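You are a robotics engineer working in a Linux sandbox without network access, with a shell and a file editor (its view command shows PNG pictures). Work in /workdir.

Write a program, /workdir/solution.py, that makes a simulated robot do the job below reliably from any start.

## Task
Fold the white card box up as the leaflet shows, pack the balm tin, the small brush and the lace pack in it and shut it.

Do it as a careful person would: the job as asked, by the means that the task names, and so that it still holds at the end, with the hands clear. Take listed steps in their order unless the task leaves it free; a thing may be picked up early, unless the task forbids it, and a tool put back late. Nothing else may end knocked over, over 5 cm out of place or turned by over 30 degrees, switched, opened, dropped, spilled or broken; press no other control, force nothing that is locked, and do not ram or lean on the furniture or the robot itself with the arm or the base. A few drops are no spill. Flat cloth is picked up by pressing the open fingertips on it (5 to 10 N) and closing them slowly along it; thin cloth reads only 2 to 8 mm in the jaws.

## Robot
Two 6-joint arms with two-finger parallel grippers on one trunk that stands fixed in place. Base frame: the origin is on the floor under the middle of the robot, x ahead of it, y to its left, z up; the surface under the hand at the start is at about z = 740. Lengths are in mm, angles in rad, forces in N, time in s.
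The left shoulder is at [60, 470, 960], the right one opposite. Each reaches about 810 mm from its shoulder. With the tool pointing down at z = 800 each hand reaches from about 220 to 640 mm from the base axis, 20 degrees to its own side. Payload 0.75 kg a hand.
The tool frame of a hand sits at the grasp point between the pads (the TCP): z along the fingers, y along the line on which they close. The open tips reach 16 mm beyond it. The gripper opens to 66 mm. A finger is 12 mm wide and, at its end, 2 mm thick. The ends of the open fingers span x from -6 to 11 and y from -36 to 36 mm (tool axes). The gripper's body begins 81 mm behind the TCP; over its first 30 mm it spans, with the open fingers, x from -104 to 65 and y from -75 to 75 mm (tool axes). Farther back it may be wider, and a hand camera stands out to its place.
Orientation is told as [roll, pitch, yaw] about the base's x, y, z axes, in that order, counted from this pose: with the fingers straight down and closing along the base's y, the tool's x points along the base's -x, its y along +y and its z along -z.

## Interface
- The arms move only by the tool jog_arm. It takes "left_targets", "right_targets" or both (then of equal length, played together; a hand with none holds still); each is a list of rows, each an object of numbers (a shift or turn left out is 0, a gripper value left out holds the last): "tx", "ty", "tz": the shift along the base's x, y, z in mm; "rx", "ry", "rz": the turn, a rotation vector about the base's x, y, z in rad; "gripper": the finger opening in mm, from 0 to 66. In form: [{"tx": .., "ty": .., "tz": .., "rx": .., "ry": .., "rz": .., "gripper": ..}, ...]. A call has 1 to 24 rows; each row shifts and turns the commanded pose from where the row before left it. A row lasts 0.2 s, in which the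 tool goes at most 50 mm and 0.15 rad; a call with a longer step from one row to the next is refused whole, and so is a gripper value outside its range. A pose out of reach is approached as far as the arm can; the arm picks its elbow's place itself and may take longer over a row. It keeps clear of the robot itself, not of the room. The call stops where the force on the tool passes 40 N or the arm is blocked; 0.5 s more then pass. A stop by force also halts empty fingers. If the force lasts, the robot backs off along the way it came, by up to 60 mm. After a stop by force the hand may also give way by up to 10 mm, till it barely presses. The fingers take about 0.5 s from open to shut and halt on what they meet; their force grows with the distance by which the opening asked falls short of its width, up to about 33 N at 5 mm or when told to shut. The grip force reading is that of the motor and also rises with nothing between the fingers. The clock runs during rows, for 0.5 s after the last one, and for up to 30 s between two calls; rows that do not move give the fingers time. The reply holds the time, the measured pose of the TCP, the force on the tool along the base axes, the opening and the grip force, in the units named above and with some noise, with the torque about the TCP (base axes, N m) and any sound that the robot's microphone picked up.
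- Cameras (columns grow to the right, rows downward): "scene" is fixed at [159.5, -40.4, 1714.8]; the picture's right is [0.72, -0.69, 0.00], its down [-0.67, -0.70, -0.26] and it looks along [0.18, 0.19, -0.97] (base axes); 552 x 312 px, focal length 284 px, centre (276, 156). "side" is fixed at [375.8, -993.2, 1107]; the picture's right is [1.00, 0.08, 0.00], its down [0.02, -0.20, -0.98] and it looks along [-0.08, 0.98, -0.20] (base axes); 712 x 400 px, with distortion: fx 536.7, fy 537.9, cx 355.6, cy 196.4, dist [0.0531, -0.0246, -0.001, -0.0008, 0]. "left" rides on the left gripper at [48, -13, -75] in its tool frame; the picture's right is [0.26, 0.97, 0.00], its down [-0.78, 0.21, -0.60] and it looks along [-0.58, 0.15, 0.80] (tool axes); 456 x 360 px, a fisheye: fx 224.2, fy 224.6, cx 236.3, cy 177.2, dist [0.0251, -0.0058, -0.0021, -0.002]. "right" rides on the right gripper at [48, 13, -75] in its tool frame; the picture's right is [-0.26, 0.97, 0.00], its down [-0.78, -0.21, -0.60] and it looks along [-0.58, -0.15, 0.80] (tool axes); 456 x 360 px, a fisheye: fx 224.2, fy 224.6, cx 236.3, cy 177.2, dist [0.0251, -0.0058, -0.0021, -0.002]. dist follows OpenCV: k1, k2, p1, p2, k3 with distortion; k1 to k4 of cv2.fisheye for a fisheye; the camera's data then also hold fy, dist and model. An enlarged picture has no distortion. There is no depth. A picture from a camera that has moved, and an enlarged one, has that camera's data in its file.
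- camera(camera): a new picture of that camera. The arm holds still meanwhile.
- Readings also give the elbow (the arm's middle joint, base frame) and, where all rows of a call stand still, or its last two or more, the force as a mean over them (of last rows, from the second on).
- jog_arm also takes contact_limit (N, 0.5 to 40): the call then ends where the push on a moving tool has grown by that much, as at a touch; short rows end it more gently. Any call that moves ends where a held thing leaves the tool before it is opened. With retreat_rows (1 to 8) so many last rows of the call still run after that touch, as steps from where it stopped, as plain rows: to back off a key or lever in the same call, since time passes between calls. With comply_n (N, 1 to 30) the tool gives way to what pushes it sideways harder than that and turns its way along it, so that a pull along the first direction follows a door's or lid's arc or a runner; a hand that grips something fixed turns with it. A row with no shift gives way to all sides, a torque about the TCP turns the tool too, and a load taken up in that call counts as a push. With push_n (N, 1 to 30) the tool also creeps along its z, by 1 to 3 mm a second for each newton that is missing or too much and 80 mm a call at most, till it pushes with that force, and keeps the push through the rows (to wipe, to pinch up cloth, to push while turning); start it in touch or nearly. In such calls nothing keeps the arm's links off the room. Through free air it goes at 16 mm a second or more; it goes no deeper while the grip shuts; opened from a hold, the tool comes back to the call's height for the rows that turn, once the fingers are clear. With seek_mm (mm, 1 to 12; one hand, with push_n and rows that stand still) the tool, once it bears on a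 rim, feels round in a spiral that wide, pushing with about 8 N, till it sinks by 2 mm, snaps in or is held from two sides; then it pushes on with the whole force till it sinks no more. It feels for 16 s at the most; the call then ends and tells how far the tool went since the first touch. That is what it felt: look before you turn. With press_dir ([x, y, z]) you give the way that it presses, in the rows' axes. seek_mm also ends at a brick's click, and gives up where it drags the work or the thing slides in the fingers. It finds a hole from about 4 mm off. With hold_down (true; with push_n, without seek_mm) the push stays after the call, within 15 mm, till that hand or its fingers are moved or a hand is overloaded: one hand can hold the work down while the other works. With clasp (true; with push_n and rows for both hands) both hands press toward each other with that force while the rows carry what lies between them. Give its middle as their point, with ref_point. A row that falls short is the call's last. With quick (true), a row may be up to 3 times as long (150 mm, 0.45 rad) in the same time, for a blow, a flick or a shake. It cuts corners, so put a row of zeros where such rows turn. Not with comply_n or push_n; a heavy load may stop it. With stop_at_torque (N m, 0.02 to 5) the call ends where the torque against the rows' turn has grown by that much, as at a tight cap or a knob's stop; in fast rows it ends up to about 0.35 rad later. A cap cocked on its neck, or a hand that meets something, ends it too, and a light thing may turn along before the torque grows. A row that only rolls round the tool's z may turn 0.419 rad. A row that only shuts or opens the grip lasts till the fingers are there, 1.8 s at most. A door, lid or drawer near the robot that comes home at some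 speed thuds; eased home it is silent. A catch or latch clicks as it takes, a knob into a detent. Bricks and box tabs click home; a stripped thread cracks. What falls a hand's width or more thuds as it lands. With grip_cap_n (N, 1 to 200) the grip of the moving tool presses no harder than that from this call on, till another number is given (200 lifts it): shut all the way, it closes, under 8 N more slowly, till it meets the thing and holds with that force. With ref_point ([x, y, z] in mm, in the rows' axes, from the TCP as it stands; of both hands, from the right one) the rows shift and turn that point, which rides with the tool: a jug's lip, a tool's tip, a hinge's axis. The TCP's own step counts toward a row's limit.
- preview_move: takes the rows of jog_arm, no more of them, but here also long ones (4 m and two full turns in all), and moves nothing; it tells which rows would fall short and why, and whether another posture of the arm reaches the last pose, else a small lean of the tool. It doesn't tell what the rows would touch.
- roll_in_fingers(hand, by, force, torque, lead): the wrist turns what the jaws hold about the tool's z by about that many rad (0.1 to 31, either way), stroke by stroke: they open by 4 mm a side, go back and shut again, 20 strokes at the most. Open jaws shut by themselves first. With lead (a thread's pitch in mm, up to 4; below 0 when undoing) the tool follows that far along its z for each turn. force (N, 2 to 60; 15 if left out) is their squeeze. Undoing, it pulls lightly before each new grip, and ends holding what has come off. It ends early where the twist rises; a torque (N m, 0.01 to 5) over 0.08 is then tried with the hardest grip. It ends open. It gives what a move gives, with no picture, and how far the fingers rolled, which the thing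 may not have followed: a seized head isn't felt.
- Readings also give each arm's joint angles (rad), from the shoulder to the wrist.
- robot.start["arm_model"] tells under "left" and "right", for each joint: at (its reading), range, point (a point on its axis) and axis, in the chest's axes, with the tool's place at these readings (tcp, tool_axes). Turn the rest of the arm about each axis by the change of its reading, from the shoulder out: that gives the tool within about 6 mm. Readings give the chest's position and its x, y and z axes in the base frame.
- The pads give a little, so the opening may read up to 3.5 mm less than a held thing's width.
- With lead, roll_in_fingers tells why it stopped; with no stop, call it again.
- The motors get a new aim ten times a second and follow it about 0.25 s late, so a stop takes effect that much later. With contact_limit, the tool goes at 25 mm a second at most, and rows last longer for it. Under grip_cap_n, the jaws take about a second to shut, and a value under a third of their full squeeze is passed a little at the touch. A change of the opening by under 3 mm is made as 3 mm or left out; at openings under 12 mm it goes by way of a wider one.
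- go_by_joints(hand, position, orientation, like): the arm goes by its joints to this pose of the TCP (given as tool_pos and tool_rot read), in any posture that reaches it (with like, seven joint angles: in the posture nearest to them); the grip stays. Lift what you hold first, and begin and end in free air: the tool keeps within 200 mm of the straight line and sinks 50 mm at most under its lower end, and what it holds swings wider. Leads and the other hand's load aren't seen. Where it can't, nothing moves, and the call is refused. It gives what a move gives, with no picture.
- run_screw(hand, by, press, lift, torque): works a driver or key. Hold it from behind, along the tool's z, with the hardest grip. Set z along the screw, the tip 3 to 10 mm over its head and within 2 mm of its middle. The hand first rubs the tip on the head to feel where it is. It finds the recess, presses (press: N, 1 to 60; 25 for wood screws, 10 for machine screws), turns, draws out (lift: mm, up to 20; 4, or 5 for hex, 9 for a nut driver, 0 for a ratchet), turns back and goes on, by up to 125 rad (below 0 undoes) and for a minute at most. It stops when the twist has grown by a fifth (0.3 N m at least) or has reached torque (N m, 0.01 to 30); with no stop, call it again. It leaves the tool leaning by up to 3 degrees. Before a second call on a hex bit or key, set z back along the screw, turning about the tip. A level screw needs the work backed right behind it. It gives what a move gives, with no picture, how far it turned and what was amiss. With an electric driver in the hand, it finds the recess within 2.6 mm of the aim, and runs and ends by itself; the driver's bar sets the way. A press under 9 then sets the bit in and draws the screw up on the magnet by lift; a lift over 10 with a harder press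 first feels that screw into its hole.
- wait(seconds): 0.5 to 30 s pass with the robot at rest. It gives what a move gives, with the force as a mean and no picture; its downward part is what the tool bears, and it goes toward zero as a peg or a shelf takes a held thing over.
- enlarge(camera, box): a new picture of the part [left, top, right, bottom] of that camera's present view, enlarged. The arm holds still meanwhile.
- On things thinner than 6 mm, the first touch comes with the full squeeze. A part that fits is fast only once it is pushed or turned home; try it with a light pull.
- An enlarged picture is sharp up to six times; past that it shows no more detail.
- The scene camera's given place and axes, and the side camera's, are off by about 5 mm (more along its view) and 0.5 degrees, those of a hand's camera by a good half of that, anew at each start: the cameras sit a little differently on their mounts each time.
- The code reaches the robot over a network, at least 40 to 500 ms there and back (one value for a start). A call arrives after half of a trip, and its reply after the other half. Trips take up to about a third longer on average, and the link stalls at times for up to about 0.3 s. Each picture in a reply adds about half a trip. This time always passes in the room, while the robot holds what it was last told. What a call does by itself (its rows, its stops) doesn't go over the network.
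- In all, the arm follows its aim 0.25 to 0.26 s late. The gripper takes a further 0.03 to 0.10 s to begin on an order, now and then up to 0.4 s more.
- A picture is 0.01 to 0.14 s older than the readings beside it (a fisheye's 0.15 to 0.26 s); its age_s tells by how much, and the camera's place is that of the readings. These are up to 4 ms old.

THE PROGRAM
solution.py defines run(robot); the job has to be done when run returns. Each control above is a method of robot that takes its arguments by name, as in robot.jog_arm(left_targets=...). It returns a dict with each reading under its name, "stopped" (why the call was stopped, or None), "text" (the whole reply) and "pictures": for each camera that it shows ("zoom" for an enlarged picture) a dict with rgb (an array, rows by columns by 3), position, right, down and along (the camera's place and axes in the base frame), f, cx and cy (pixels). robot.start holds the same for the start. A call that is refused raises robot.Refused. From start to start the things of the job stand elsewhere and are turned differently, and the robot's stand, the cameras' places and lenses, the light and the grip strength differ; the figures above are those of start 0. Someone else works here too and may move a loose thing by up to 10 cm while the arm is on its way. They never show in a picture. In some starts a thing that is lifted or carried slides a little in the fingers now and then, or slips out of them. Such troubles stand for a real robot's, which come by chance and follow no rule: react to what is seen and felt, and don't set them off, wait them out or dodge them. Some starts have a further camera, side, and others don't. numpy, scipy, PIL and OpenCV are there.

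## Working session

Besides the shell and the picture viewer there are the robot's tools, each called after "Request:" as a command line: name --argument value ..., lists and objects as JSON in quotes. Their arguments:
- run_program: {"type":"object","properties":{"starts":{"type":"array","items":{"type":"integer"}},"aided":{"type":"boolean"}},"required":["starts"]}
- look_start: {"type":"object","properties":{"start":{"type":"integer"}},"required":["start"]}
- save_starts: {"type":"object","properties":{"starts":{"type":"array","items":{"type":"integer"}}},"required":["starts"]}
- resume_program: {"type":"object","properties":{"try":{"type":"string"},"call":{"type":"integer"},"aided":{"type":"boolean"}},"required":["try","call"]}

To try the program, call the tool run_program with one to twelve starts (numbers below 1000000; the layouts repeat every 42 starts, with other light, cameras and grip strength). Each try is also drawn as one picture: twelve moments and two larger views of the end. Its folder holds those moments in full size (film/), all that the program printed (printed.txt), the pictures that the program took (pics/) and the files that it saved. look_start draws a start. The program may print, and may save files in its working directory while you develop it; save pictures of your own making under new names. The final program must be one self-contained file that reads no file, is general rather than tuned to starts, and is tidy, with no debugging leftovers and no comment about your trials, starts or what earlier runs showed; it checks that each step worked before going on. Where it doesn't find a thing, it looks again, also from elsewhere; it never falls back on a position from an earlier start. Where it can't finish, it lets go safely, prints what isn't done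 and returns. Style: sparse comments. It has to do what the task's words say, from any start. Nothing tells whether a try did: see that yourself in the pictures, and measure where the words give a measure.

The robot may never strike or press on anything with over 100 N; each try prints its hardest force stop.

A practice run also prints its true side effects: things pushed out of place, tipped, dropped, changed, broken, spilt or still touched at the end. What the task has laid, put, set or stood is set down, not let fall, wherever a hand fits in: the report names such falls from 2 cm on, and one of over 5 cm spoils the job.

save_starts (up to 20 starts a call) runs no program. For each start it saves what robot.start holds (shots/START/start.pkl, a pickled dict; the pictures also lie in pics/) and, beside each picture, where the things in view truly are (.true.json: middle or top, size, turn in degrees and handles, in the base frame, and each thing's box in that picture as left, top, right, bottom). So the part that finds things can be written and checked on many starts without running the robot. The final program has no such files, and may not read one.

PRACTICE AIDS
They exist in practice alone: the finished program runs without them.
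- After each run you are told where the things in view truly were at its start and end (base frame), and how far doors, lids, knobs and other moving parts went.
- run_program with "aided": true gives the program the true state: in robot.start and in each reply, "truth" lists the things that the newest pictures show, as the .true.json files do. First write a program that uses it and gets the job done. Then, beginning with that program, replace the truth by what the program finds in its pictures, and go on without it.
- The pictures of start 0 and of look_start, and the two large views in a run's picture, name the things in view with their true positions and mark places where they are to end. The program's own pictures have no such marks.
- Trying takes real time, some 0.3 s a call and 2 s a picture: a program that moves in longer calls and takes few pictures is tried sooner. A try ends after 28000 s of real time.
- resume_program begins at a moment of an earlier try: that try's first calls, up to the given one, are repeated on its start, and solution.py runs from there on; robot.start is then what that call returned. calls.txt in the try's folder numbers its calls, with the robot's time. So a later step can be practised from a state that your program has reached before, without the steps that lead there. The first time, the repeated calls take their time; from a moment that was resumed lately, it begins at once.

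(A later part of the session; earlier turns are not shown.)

```bash
cd /workdir/dev; cat p90_job.py; cat t_dev.py; cat mk.sh; cat e2.py
```

```text
# panel: the angle at which it has to rest, and how far it is bent for that
BENDS = {"sideL": (81, 150), "sideR": (81, 150), "wingL": (88, 175), "wingR": (88, 175), "flap": (48, 120), "inner": (46, 110)}
WALLS_UP = {"sideL": 82, "sideR": 82, "wingL": 90, "wingR": 90, "flap": 55, "inner": 52}
EARS_IN = {**WALLS_UP, "fearL": 90, "fearR": 90, "bearL": 90, "bearR": 90}
STANDING = {**EARS_IN, **LOCKED, **AJAR}
EARS = ("fearR", "fearL", "bearL", "bearR")


class Job(Cell):
    def __init__(self, robot):
        super().__init__(robot)
        self.cleared = {}

    def note_things(self):
        self.bench.clutter([footprint(name, self.things[name]) for name in self.loose])

    def ear_steps(self):
        return [Ear(self, name).ways({**WALLS_UP, **dict.fromkeys(EARS[:k], 90)}) for k, name in enumerate(EARS)]

    def front_steps(self):
        return [Front(self).ways(EARS_IN)]

    def make_room(self, stage):
        """Sets aside what lies where the box and the fingers will have to go from this stage on."""
        for name in THINGS:
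            Carrier(self).search(name)
        if not self.cleared or max(gap(T, self.things[name])[0] for name, T in self.cleared.items()) > 25:
            self.bench.clutter([])
            ears, front = self.ear_steps(), self.front_steps()
            stages = ([([Pinch(self, name).ways() for name in BENDS], [], {"sideL": 61})]
                      + [([ears[k]], ears[k + 1:] + front, WALLS_UP) for k in range(4)] + [(front, [], WALLS_UP)])
            place, swept = self.box.pose, []
            for steps, later, angles in stages[stage:]:
                before, place = place, self.place_for(steps, later, angles, place)
                outline = card_points(angles if later else {}, 12) * 1.1
                swept += [apply(between(before, place, share), outline) for share in np.linspace(0, 1, 6)]
            swept.append(apply(place, grid((-80, -56, -32), (-225, -205), [0])))
            Carrier(self).clear(np.vstack(swept))
            self.cleared = dict(self.things)
        self.note_things()

    def look_round(self):
        self.survey()
        self.calibrate(self.right)
        self.park(self.right)
        mark("cal")

    def bend_panels(self):
        self.make_room(0)
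        mark("room")
        todo = [Pinch(self, name) for name in BENDS]
        while todo:
            if not any(self.box.angles[name] > 60 for name in ("sideL", "sideR")):
                todo[:2] = sorted(todo[:2], key=lambda pinch: self.rank(pinch.ways(), self.box.pose[None]).min())
            pinch = todo.pop(0)
            wanted, peak = BENDS[pinch.name]
            reached = pinch.fold(wanted, peak, [other.ways() for other in todo])
            end_rounds(pinch)
            if reached < wanted - 15:
                raise Stuck(f"the panel {pinch.name} doesn't stay up")
            mark(pinch.name)

    def turn_ears(self):
        self.make_room(1)
        for wanted in (86, 75):
            for k, name in enumerate(EARS):
                if self.box.angles[name] < wanted:
                    Ear(self, name).fold(86, self.ear_steps()[k + 1:] + self.front_steps())
                    mark(name)
            self.overlook()
        if min(self.box.angles[name] for name in EARS) < 55:
            raise Stuck("an ear doesn't stay in")

    def close_front(self):
        self.make_room(5)
        mark("ears")
        Front(self).fold()
        mark("front")

    def stand_lid(self):
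        Lid(self).stand()
        mark("stood")

    def pack(self):
        carrier, fetched, stowed = Carrier(self), [], []
        for _ in range(16):
            for name in BERTHS:
                carrier.search(name)
            self.loose = [name for name in BERTHS if not carrier.is_packed(name, 6 * (stowed.count(name) > 1))]
            self.note_things()
            if not self.loose:
                mark("packed")
                return
            name = self.loose[0]
            steps = {other: carrier.stowing(other) for other in self.loose}
            easy = [other for other, ways in steps.items() if min(move.price for _, move in ways) < 9]
            if name in easy:
                self.ready_for([steps[other] for other in easy], [Lid(self).shutting()] * 3, 7 * len(easy))
            say(now(), name, "cost %.1f" % self.rank(carrier.stowing(name), self.box.pose[None]).min())
            if self.rank(steps[name], self.box.pose[None]).min() > 13 and fetched.count(name) < 2:
                fetched.append(name)
                card = apply(self.box.pose, card_points(self.box.angles) * 1.1)
                held = carrier.carry(name, lambda: carrier.aside(name, card, True))
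            else:
                stowed.append(name)
                held = carrier.carry(name, lambda: carrier.into_box(name))
            if not held and not carrier.search(name):
                raise Stuck(f"the {name} has slipped and can't be found")
            self.overlook()
            t = TRUE["things"].get(name); t and say(now(), name, apply(inv(TRUE["pose"]), t["centre"]), t["yaw"] - yaw_of(TRUE["pose"]))
        raise Stuck(f"the {self.loose[0]} doesn't lie in the box")

    def shut_lid(self):
        Lid(self).close()

    def let_go(self):
        """Sets down what a hand still holds, and takes both hands out of the way."""
        for arm in self.arms:
            try:
                if arm.squeeze > 8 and arm.width > 12:
                    arm.press(8, 200)
                arm.grip(min(66, arm.width + 14))
                arm.play([arm.pose @ frame(p=-50 * EZ)])
                self.park(arm)
            except (Stuck, self.robot.Refused) as trouble:
                print(f"The {arm.hand} hand isn't clear: {trouble}")


STEPS = ((Job.look_round, "find the blank and the things"), (Job.bend_panels, "fold up the side walls"),
         (Job.turn_ears, "turn the ears in"), (Job.close_front, "lock the front wall"), (Job.stand_lid, "raise the lid"),
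         (Job.pack, "pack the tin, the brush and the laces"), (Job.shut_lid, "shut the box"))


def work(job, first=0):
    for k, (step, _) in list(enumerate(STEPS))[first:]:
        try:
            step(job)
        except (Stuck, job.robot.Refused) as trouble:
            say(now(), "STUCK", trouble)
            job.let_go()
            print(f"Stopped: {trouble}. Not done: {'; '.join(what for _, what in STEPS[k:])}.")
            return
    job.park(*job.arms)
    print("The box is folded, packed and shut.")


import pickle, builtins, atexit, os, glob, traceback
np.set_printoptions(precision=1, suppress=True, linewidth=200)
LOG=[]; TRUE={'ang':{n:0.0 for n in HINGES},'things':{},'pose':np.eye(4),'tb':(0,0,0,0,0)}; DEV={'base':0}
_f=open('out.txt','w')
def say(*a): builtins.print(*a,file=_f,flush=True)
def save(): pickle.dump(LOG,open('log.pkl','wb'))
atexit.register(save)
SHORT={'white card box '+k:v for k,v in {'back wall':'back','lid':'lid','lid flap':'flap','front wall':'front','wall top':'top','inner wall':'inner','left side':'sideL','right side':'sideR','left front ear':'fearL','right front ear':'fearR','left back ear':'bearL','right back ear':'bearR','left lid wing':'wingL','right lid wing':'wingR'}.items()}
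def now(): return f'#{len(LOG)-1}'
class Spy:
    def __init__(s,robot):
        s.r=robot; s.start=robot.start; s.Refused=robot.Refused; DEV.update(spy=s); s.take('start',{},robot.start)
    def take(s,name,k,rep):
        for t in rep.get('truth') or []:
            TRUE['things'][t['name']]=t
            if t['name'] in SHORT: TRUE['ang'][SHORT[t['name']]]=t['now']
            if t['name']=='white card box': TRUE['pose']=frame(turn(EZ,t['yaw']),[*t['centre'][:2],741.5]); TRUE['tb']=(*t['centre'],t['yaw'],t['tilt'])
        LOG.append((name,dict({x:y for x,y in rep.items() if x!='text'},kw=k,pictures=rep.get('pictures',{}),true=dict(pose=TRUE.get('pose'),ang=dict(TRUE['ang']),tb=TRUE.get('tb')))))
        if rep.get('text') and 'heard' in rep['text']: say(now(),'TEXT',[l[:80] for l in rep['text'].split('\n') if 'heard' in l])
        if rep.get('stopped'): say(now(),'STOP',rep['stopped'][15:52])
        return rep
    def __getattr__(s,name): return lambda **k: s.take(name,k,getattr(s.r,name)(**k))
def which(robot):
    for f in glob.glob('/workdir/shots/*/start.pkl'):
        st=pickle.load(open(f,'rb'))
        if np.allclose(st['left_tool_pos'],robot.start['left_tool_pos'],atol=0.6) and np.allclose(st['right_tool_pos'],robot.start['right_tool_pos'],atol=0.6): return int(f.split('/')[-2])
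def watch(P,half=55):
    c='side' if 'side' in DEV['spy'].start['pictures'] and DEV.get('cam')!='scene' else 'scene'
    v=View(DEV['spy'].start['pictures'][c]); u=v.project(np.array(P)); a=v.w/v.h; half*=0.6 if c=='scene' else 1
    x=np.clip(u[0]-half*a,0,v.w-2*half*a); y=np.clip(u[1]-half,0,v.h-2*half)
    return DEV['spy'].enlarge(camera=c,box=[int(t) for t in (x,y,x+2*half*a,y+2*half)])
def changes():
    A=TRUE['ang']; last=DEV.setdefault('last',{}); ch={k:v for k,v in A.items() if abs(v-last.get(k,0))>1.5}; last.update(ch)
    return ' '.join(f'{k}={v:.0f}' for k,v in ch.items())+' | '+' '.join('%.0f'%x for x in TRUE['tb'])
def trace(tag,arm,K=None):
    pic=tag.split()[0] in DEV.get('show',())
    if not pic and tag.split()[0] not in DEV.get('tell',()): return
    if pic: watch(arm.pose[:3,3],DEV.get('half',55))
    T=inv(DEV['job'].box.pose if K is None else K)@arm.pose
    say(now(),tag,T[:3,3],'w%.1f g%.0f Fz%.0f'%(arm.width,arm.squeeze,arm.force[2]),'| '+changes() if pic else '')
_update=Tracker.update
def _logged(s,view,arm,*a,**k):
    before=s.x.copy(),s.cov.copy(); loose=[n for n in HINGES if s.doubt(n)>6]; ok=_update(s,view,arm,*a,**k); E=inv(TRUE['pose'])@s.pose
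    LOG[-1][1]['fit']=(before,s.x.copy(),None if arm is None else (arm.hand,arm.joints,arm.lens,arm.mount))
    T=TRUE['ang']; aided=bool(TRUE['things'])
    bad=[f"{n} {s.angles[n]:.0f}/{T[n]:.0f}?{s.doubt(n):.0f}" for n in HINGES if aided and abs(s.angles[n]-T[n])>max(7,2.5*s.doubt(n))]
    if not ok or DEV.get('looks') or (bad and bad!=DEV.get('bad')): say(now(),'look',arm.hand[0] if arm else 's','ok' if ok else 'BAD',f'{s.matched.sum()}/{s.visible.sum()}','err %.0f %.0f %.0f'%(*E[:2,3],yaw_of(E)) if aided else '',*bad)
    DEV['bad']=bad
    return ok
Tracker.update=_logged
def _state(s): return {k:v for k,v in s.__dict__.items() if k!='robot'}
class _P(pickle.Pickler):
    def persistent_id(s,o): return o.__name__ if isinstance(o,type) and globals().get(o.__name__) is o and o.__module__==Cell.__module__ else None
    def reducer_override(s,o):
        if type(o).__module__==Cell.__module__ and not isinstance(o,type) and hasattr(o,'__dict__') and not callable(o): return (object.__new__,(type(o),),_state(o))
        return NotImplemented
def mark(tag):
    n=DEV['base']+len(LOG)-1; say('MARK',tag,n)
    with open(f'mark_{tag}.pkl','wb') as f: _P(f).dump(dict(job=DEV['job'],call=n,true=TRUE,start=DEV['spy'].start))
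def fresh(robot,cls):
    DEV['job']=job=cls(Spy(robot)); return job
def resume(robot,path):
    class U(pickle.Unpickler):
        def persistent_load(s,n): return globals()[n]
    d=U(open(glob.glob('/workdir/runs/'+path)[0],'rb')).load(); job=DEV['job']=d['job']; DEV['base']=d['call']; TRUE.update(d['true'])
    job.robot=Spy(robot); job.robot.start=d['start']
    for a in job.arms: a.__dict__.setdefault("clicks",0); a.robot=job.robot; a.offsets=job.box.x[PART[a.hand]]
    job.__dict__.setdefault('cleared',dict(job.things))
    return job
def finish(j):
    j.robot.wait(seconds=5); watch(j.box.pose[:3,3],90); DEV.pop('last',None)
    if TRUE['things']: say('END',changes(),*[apply(inv(TRUE['pose']),TRUE['things'][n]['centre']) for n in THINGS if n in TRUE['things']])
def trace_thing(name,pose,fit,arm):
    t=TRUE['things'].get(name)
    if fit<0.55 or DEV.get('spots'): say(now(),'spot',name[:5],arm.hand[0] if arm else 's','q%.2f'%fit,'%.0f %.0f %.0f'%(*pose[:2,3],yaw_of(pose)),'err %.0f %.0f %.0f'%(*(pose[:2,3]-t['centre'][:2]),(yaw_of(pose)-t['yaw']+90)%180-90) if t else '')
def note_round(p,attempt):
    t=TRUE['ang'][p.name]; u=DEV.pop('used',None)
    DEV.setdefault('rounds',[now()]).append('%.0f'%p.angle+('/%.0f'%t if TRUE['things'] and abs(t-p.angle)>2.5 else '')+('%s'%(u,) if u else '').replace(' ',''))
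    DEV.setdefault('from',p.cell.box.pose)
def end_rounds(p): say(p.name,*DEV.pop('rounds'),now(),'f%d p%.1f'%(p.move.flip,p.move.pitch),fmt(DEV.pop('from')),fmt(p.cell.box.pose))
def fmt(T): return '(%.0f %.0f %.0f)'%(*T[:2,3],yaw_of(T))
def guarded(f):
    def run(robot):
        try: f(robot)
        except BaseException: say(traceback.format_exc()[-900:])
        save()
    return run
cd /workdir/dev; cat p[0-9]*.py t_dev.py $1 > ../solution.py; python3 -m pyflakes ../solution.py 2>/dev/null | head; python3 -m py_compile ../solution.py
@guarded
def run(robot):
    j=fresh(robot,Job); DEV['cam']='scene'; DEV['show']=('squeezed','pinned','unpinned','tucked','left')
    work(j); finish(j)
```

```bash
cd /workdir/dev; cat p10_core.py p15_kin.py p20_blank.py p30_view.py
```

```text
import numpy as np
import cv2
from scipy.optimize import least_squares
from scipy.spatial import cKDTree
from scipy.spatial.transform import Rotation

TABLE = 740.0
DOWN = np.diag([-1.0, 1.0, -1.0])
EX, EY, EZ = np.eye(3)


def vec(*a):
    return np.array(a, float)


def unit(v):
    return v / np.linalg.norm(v)


def unit_rows(v):
    return v / (np.linalg.norm(v, axis=-1, keepdims=True) + 1e-9)


def dots(a, b):
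    return (a * b).sum(-1, keepdims=True)


def rot(v):
    return cv2.Rodrigues(np.asarray(v, float))[0]


def turn(axis, deg):
    return rot(np.radians(deg) * np.asarray(axis, float))


def log_rot(R):
    return Rotation.from_matrix(R).as_rotvec()


def frame(R=np.eye(3), p=(0, 0, 0)):
    T = np.eye(4)
    T[:3, :3], T[:3, 3] = R, p
    return T


def about(R, p):
    return frame(R, p - R @ p)


def apply(T, P):
    return np.asarray(P, float) @ T[:3, :3].T + T[:3, 3]


inv = np.linalg.inv


def yaw_of(T):
    return np.degrees(np.arctan2(T[1, 0], T[0, 0]))


def planar(x, y, yaw, z=TABLE):
    return frame(turn(EZ, yaw), (x, y, z))


def between(A, B, share):
    R = rot(share * log_rot(B[:3, :3] @ A[:3, :3].T)) @ A[:3, :3]
    return frame(R, A[:3, 3] + share * (B[:3, 3] - A[:3, 3]))


def gap(A, B):
    return np.linalg.norm(B[:3, 3] - A[:3, 3]), np.degrees(np.linalg.norm(log_rot(B[:3, :3] @ A[:3, :3].T)))


def raised(T, by):
    return frame(p=by * EZ) @ T


def grid(*axes):
    return np.stack(np.meshgrid(*axes, indexing="ij"), -1).reshape(-1, len(axes))


class Stuck(Exception):
    """A step that can't be brought about."""


SHOULDER = {"left": vec(60, 470, 960), "right": vec(60, -470, 960)}
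HANDED = {"left": -1.0, "right": 1.0}
JOINT_LOW = vec(-3.05, -1.81, 0.035, -3.05, -1.83, -3.05)
JOINT_HIGH = vec(3.05, 1.22, 3.10, 3.05, 2.19, 3.05)
UPPER_ARM, FOREARM, WRIST = vec(60, 0, 300), 300.0, 199.7
FLANGE = np.array([[0, 0, 1.0], [0, 1, 0], [-1, 0, 0]])
TIP = frame(p=(2.9, 0, 16))


def chain(hand, q):
    """The tool's frame, with each joint's axis and a point on it."""
    s = HANDED[hand]
    R, p, axes, points = np.eye(3), SHOULDER[hand], [], []
    for axis, angle, link in ((s * EZ, q[0], 0 * EX), (EY, q[1], UPPER_ARM), (EY, q[2] - np.pi / 2, FOREARM * EX),
                              (s * EX, q[3], 0 * EX), (EY, q[4], WRIST * EX), (s * EX, q[5], 0 * EX)):
        axes.append(R @ axis)
        points.append(p)
        R = R @ rot(axis * angle)
        p = p + R @ link
    return frame(R @ FLANGE, p), np.array(axes), np.array(points)


def joints_for(hand, T):
    """Elbow-up joint angles for tool frames; the arm is stretched where one is out of reach."""
    s, upper = HANDED[hand], np.linalg.norm(UPPER_ARM)
    x, y, z = np.moveaxis(T[..., :3, 3] - WRIST * T[..., :3, 2] - SHOULDER[hand], -1, 0)
    d, swing = np.clip(np.sqrt(x * x + y * y + z * z), 60, upper + FOREARM - 0.01), np.arctan2(y, x)
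    lean = np.arctan2(np.hypot(x, y), z) - np.arccos((upper ** 2 + d * d - FOREARM ** 2) / (2 * upper * d))
    bend = np.pi - np.arccos((upper ** 2 + FOREARM ** 2 - d * d) / (2 * upper * FOREARM))
    kink = np.arctan2(UPPER_ARM[0], UPPER_ARM[2])
    forearm = Rotation.from_euler("ZY", np.c_[np.ravel(swing), np.ravel(lean + bend) - np.pi / 2])
    M = forearm.inv().as_matrix().reshape(T[..., :3, :3].shape) @ T[..., :3, :3] @ FLANGE.T
    return np.stack([s * swing, lean - kink, bend + kink, s * np.arctan2(M[..., 1, 0], -M[..., 2, 0]),
                     np.arccos(M[..., 0, 0].clip(-1, 1)), s * np.arctan2(M[..., 0, 1], M[..., 0, 2])], -1)


def nearest_wrist(q, near):
    """The same tool frame with the wrist turned the way that lies nearest to the given joint angles."""
    ways = [q.copy(), q * vec(1, 1, 1, 1, -1, 1) + vec(0, 0, 0, np.pi, 0, np.pi)]
    for way in ways:
        way[3::2] += 2 * np.pi * np.round((near[3::2] - way[3::2]) / (2 * np.pi))
    return min(ways, key=lambda way: abs(way - near).sum())


# The blank in its own frame: origin in the middle of the floor panel, lid toward +y, z up.
HALF = 1.5


def mirrored(half):
    return half + [(-x, y) for x, y in half[::-1]]


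def blank_panels():
    """name: (parent, point on the crease, crease axis, outline)"""
    panels = {
        "floor": (None, (0, 0), (1, 0), mirrored([(91.5, -71.5), (91.5, 71.5)])),
        "front": ("floor", (0, -71.5), (-1, 0), mirrored([(93.5, -120.5), (93.5, -71.5)])),
        "top": ("front", (0, -120.5), (-1, 0), mirrored([(89.5, -127.4), (89.5, -120.5)])),
        "inner": ("top", (0, -127.4), (-1, 0), mirrored(
            [(33, -175), (35, -177.7), (66.3, -177.7), (68.3, -175), (86.5, -175), (89.5, -127.4)])),
        "back": ("floor", (0, 71.5), (1, 0), mirrored([(92, 71.5), (92, 120.6)])),
        "lid": ("back", (0, 120.6), (1, 0), mirrored([(87.2, 120.6), (87.2, 253.6)])),
        "flap": ("lid", (0, 253.6), (1, 0), mirrored([(81.5, 253.6), (71, 294)])),
    }
    for tag, s in (("R", 1), ("L", -1)):
        def side(pts):
            return [(s * x, y) for x, y in pts[::s]]
        panels["side" + tag] = ("floor", (91.5 * s, 0), (0, -s),
                                side([(91.5, -68.2), (141, -68.2), (141, 68.2), (91.5, 68.2)]))
        panels["fear" + tag] = ("side" + tag, (0, -68.2), (-1, 0),
                                side([(95.3, -127.7), (129, -127.7), (139, -108), (139, -68.2), (95.3, -68.2)]))
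        panels["bear" + tag] = ("side" + tag, (0, 68.2), (1, 0),
                                side([(95.3, 68.2), (139, 68.2), (139, 105.5), (129.5, 124), (95.3, 124)]))
        panels["wing" + tag] = ("lid", (87.2 * s, 0), (0, -s),
                                side([(87.2, 127), (96, 128.7), (103.8, 133.7), (111.4, 142), (121.3, 156.7),
                                      (128.5, 172.4), (128.5, 231.2), (87.2, 246.6)]))
    return panels


PANELS = blank_panels()
NAMES = list(PANELS)
HINGES = NAMES[1:]
INDEX = {n: i for i, n in enumerate(NAMES)}
PARENT = np.array([INDEX.get(PANELS[n][0], 0) for n in NAMES])
SLOTS = [[(s * x, y) for x, y in [(32, -67.3), (32, -62.8), (68.8, -62.8), (68.8, -67.3)][::s]] for s in (1, -1)]


def panel_frames(angles):
    """Flat blank coordinates to the box frame, for each panel."""
    out = [np.eye(4)]
    for name in HINGES:
        parent, point, axis, _ = PANELS[name]
        out.append(out[INDEX[parent]] @ about(turn((*axis, 0), angles.get(name, 0.0)), vec(*point, 0)))
    return np.array(out)


def carried_by(name):
    kids = [n for n in NAMES if PANELS[n][0] == name]
    return [INDEX[name]] + [i for k in kids for i in carried_by(k)]


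def label_map():
    labels = np.full((1000, 600), 255, np.uint8)
    for i, outline in enumerate([PANELS[n][3] for n in NAMES]):
        cv2.fillPoly(labels, [np.round((np.array(outline) + (150, 190)) * 32).astype(np.int32)], i, shift=4)
    return labels


LABELS = label_map()


def label_at(xy):
    ij = np.round((np.nan_to_num(xy[..., :2]) + (150, 190)).clip(-1, 600) * 2).astype(int)
    return LABELS[ij[..., 1].clip(0, 999), ij[..., 0].clip(0, 599)]


def edge_samples(step=4.0):
    """Points along the cut edges, and along the creases: place, outward normal and panel."""
    cuts, creases = [], []
    for i, outline in [(INDEX[n], PANELS[n][3]) for n in NAMES] + [(0, s) for s in SLOTS]:
        pts = np.array(outline, float)
        for a, b in zip(pts, np.roll(pts, -1, 0)):
            length = np.linalg.norm(b - a)
            t = (b - a) / length
            count = int(round(length / step))
            for k in range(count):
                p, n = a + (k + 0.5) / count * (b - a), vec(t[1], -t[0])
                beyond = label_at(p + 1.1 * n)
                if beyond in (255, i) or beyond == PARENT[i]:
                    (cuts if beyond in (255, i) else creases).append((*p, 0, *n, 0, i))
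    return [(r[:, :3], r[:, 3:6], r[:, 6].astype(int)) for r in map(np.array, (cuts, creases))]


CUT_EDGES, CREASE_LINES = edge_samples()


def card_points(angles, step=6.0):
    """Points all over the panels, in the box frame."""
    P = grid(np.arange(-140, 141, step), np.arange(-174, 295, step), [0.0])
    P, panel = P[label_at(P) < 255], label_at(P)[label_at(P) < 255]
    return placed(panel_frames(angles), np.r_[P, CUT_EDGES[0]], np.r_[P, CUT_EDGES[0]], np.r_[panel, CUT_EDGES[2]])[0]


def first_hit(frames, eye, points, *skip):
    """Along each ray from eye through a point: the share of that way to the first panel that isn't skipped."""
    e = np.einsum("pji,pj->pi", frames[:, :3, :3], eye - frames[:, :3, 3])[:, None]
    d = (points - eye) @ frames[:, :3, :3]
    t = (np.sign(e[..., 2]) * HALF - e[..., 2]) / np.where(abs(d[..., 2]) < 1e-9, 1e-9, d[..., 2])
    panel = np.arange(len(NAMES))[:, None]
    hit = (t > 0) & (label_at(e + t[..., None] * d) == panel)
    for own in skip:
        hit &= panel != own
    return np.where(hit, t, np.inf).min(0)


def placed(frames, at, out, panel):
    M = frames[panel]
    return np.einsum("nij,nj->ni", M[:, :3, :3], at) + M[:, :3, 3], np.einsum("nij,nj->ni", M[:, :3, :3], out), M[:, :3, 2]


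def cut_borders(frames, eye, focal):
    middle, out, up = placed(frames, *CUT_EDGES)
    panel, far, sight = CUT_EDGES[2], np.linalg.norm(eye - middle, axis=1), unit_rows(eye - middle)
    up = up * np.sign(dots(sight, up))
    face, cut = dots(sight, up), dots(sight, out)
    near, rear = middle + HALF * up, middle - HALF * up
    seen = first_hit(frames, eye, near - out, panel) > 1 - 1 / far
    behind = first_hit(frames, eye, np.where(cut > 0, rear + 3.5 * unit_rows(face * out - cut * up), near + 4 * out), panel)
    backed, brown = np.isfinite(behind), 2 * HALF * cut[:, 0] * focal / far > 1.2
    upper = seen & np.where(face[:, 0] > 0.12, brown | ~backed, brown & backed)
    lower = seen & brown & backed & (behind > 1 + 3 / far)
    along = np.cross(up, out)
    return [[v[upper] for v in (near, along, out - up * (cut > 0), panel)], [v[lower] for v in (rear, along, up, panel)]]


def crease_borders(frames, eye):
    middle, out, up = placed(frames, *CREASE_LINES)
    panel = CREASE_LINES[2]
    into_parent, along = placed(frames, *CREASE_LINES[:2], PARENT[panel])[1], np.cross(up, out)
    off = unit_rows(np.cross(eye - middle, along))
    off *= np.sign(dots(off, out - into_parent))
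    rim = (dots(off, out) > -0.05) & (dots(off, into_parent) < 0.05)
    free = np.isinf(first_hit(frames, eye, middle + 2.5 * off)) & np.isinf(first_hit(frames, eye, middle + 6 * off))
    return [v[rim[:, 0] & free] for v in (middle + HALF * off, along, off, PARENT[panel])]


def card_borders(frames, eye, focal):
    """Where a camera sees the white of the card end: place, tangent, the way off the white, and panel."""
    return [np.concatenate(v) for v in zip(*cut_borders(frames, eye, focal), crease_borders(frames, eye))]


def sample(image, uv):
    return cv2.remap(image, uv[..., 0].astype(np.float32), uv[..., 1].astype(np.float32), cv2.INTER_LINEAR,
                     borderMode=cv2.BORDER_REPLICATE)


def disc(radius):
    return cv2.getStructuringElement(cv2.MORPH_ELLIPSE, (2 * int(radius) + 1,) * 2)


class View:
    """A picture with its camera."""

    def __init__(self, pic):
        self.rgb = np.asarray(pic["rgb"])
        self.h, self.w = self.rgb.shape[:2]
        axes = Rotation.from_matrix(np.array([pic["right"], pic["down"], pic["along"]], float).T).as_matrix()
        self.pose = frame(axes, pic["position"])
        self.focal = vec(pic["f"], pic.get("fy", pic["f"]))
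        self.centre = vec(pic["cx"], pic["cy"]) - 0.5
        self.dist = np.asarray(pic["dist"], float) if pic.get("model") == "fisheye" else None
        self.colour = cv2.GaussianBlur(self.rgb.astype(np.float32), (0, 0), 0.6)
        self.grey = self.colour.mean(-1)

    def pixel(self, P):
        """Camera coordinates to pixels."""
        if self.dist is None:
            return P[..., :2] / np.maximum(P[..., 2:], 1.0) * self.focal + self.centre
        r = np.maximum(np.hypot(P[..., 0], P[..., 1]), 1e-9)
        a = np.arctan2(r, P[..., 2]).clip(0, 1.4)
        bent = a * np.polyval([*self.dist[::-1], 1], a * a)
        return P[..., :2] * (bent / r)[..., None] * self.focal + self.centre

    def project(self, P):
        return self.pixel(apply(inv(self.pose), P))

    def inside(self, uv, margin=2):
        ok = (uv >= margin).all(-1) & (uv[..., 0] < self.w - 1 - margin) & (uv[..., 1] < self.h - 1 - margin)
        if self.dist is not None:
            ok &= np.linalg.norm(uv - self.centre, axis=-1) < 236 - margin
        return ok

    def fingers(self):
        """Where a hand's camera sees the robot."""
        if self.dist is None:
            return np.zeros_like(self.grey)
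        dull = np.ptp(self.colour, axis=-1) < 8 + 0.25 * self.grey
        dark = cv2.morphologyEx((dull & (self.grey < 0.45 * np.percentile(self.grey, 90))).astype(np.uint8),
                                cv2.MORPH_OPEN, disc(2))
        parts = cv2.connectedComponents(dark)[1]
        return cv2.dilate((np.isin(parts, parts[-1]) * dark).astype(np.float32), disc(4))

    def normals(self, C, P, along, off):
        """Pixels of edge points, with the picture's normals there; C takes the points to camera coordinates."""
        uv = self.pixel(apply(C, P))
        t = unit_rows(self.pixel(apply(C, P + 0.1 * along)) - uv)
        n = np.stack([t[:, 1], -t[:, 0]], 1)
        return uv, n * np.sign((n * (self.pixel(apply(C, P + 0.1 * off)) - uv)).sum(1))[:, None]


def finger_outline(opening):
    """Points on the fingers' outline in the tool frame, with tangent and outward direction."""
    P, along, off = [], [], []
    for s in (-1, 1):
        y = s * (opening / 2 + 0.35)
        far, near, outer = vec(-1.89, y, 16), vec(7.74, y, 16), vec(7.74, y + s * 2.77, 16)
        for start, way, span, count, outward in (
                (far, vec(-0.351, s * 0.095, -1), (2, 50), 20, -EX), (near, far - near, (0.15, 0.85), 6, EZ),
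                (outer, vec(0.216, s * 0.391, -1), (2, 22), 12, s * EY)):
            P += [start + k * way for k in np.linspace(*span, count)]
            along += [way] * count
            off += [outward] * count
    return np.array(P), np.array(along), np.array(off)


def find_mount(view, lens, opening):
    """The hand camera's true frame on the tool, from where it sees the fingers; None if they don't stand out."""
    outline, spread, x = finger_outline(opening), vec(3, 3, 3, 0.01, 0.01, 0.01), np.zeros(6)

    def mount(x):
        return frame(rot(x[3:]), x[:3]) @ lens

    def misses(x):
        return ((found - view.pixel(apply(inv(mount(x)), outline[0]))) * n).sum(1) * strong
    for reach in (14, 10, 6, 4, 3, 2, 2):
        uv, n = view.normals(inv(mount(x)), *outline)
        steps = np.arange(-reach - 1, reach + 1.01, 0.25)
        profile = sample(view.grey, uv[:, None] + steps[:, None] * n[:, None])
        rise, at = profile[:, 8:] - profile[:, :-8], steps[4:-4]
        best = (rise * np.exp(-0.5 * (at / reach) ** 2) / (profile[:, :-8] + 10) ** 0.7).argmax(1)
        weight = np.maximum(rise, 0) ** 3 * (abs(at - at[best][:, None]) < 1.6) + 1e-9
        found, strong = uv + (weight @ at / weight.sum(1))[:, None] * n, rise[np.arange(len(uv)), best] > 12
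        x = least_squares(lambda x: np.r_[misses(x) / max(0.3, reach / 5), x / spread], x, x_scale=spread,
                          loss="cauchy", max_nfev=20).x
    return mount(x) if (strong & (abs(misses(x)) < 0.5)).mean() > 0.75 else None
```

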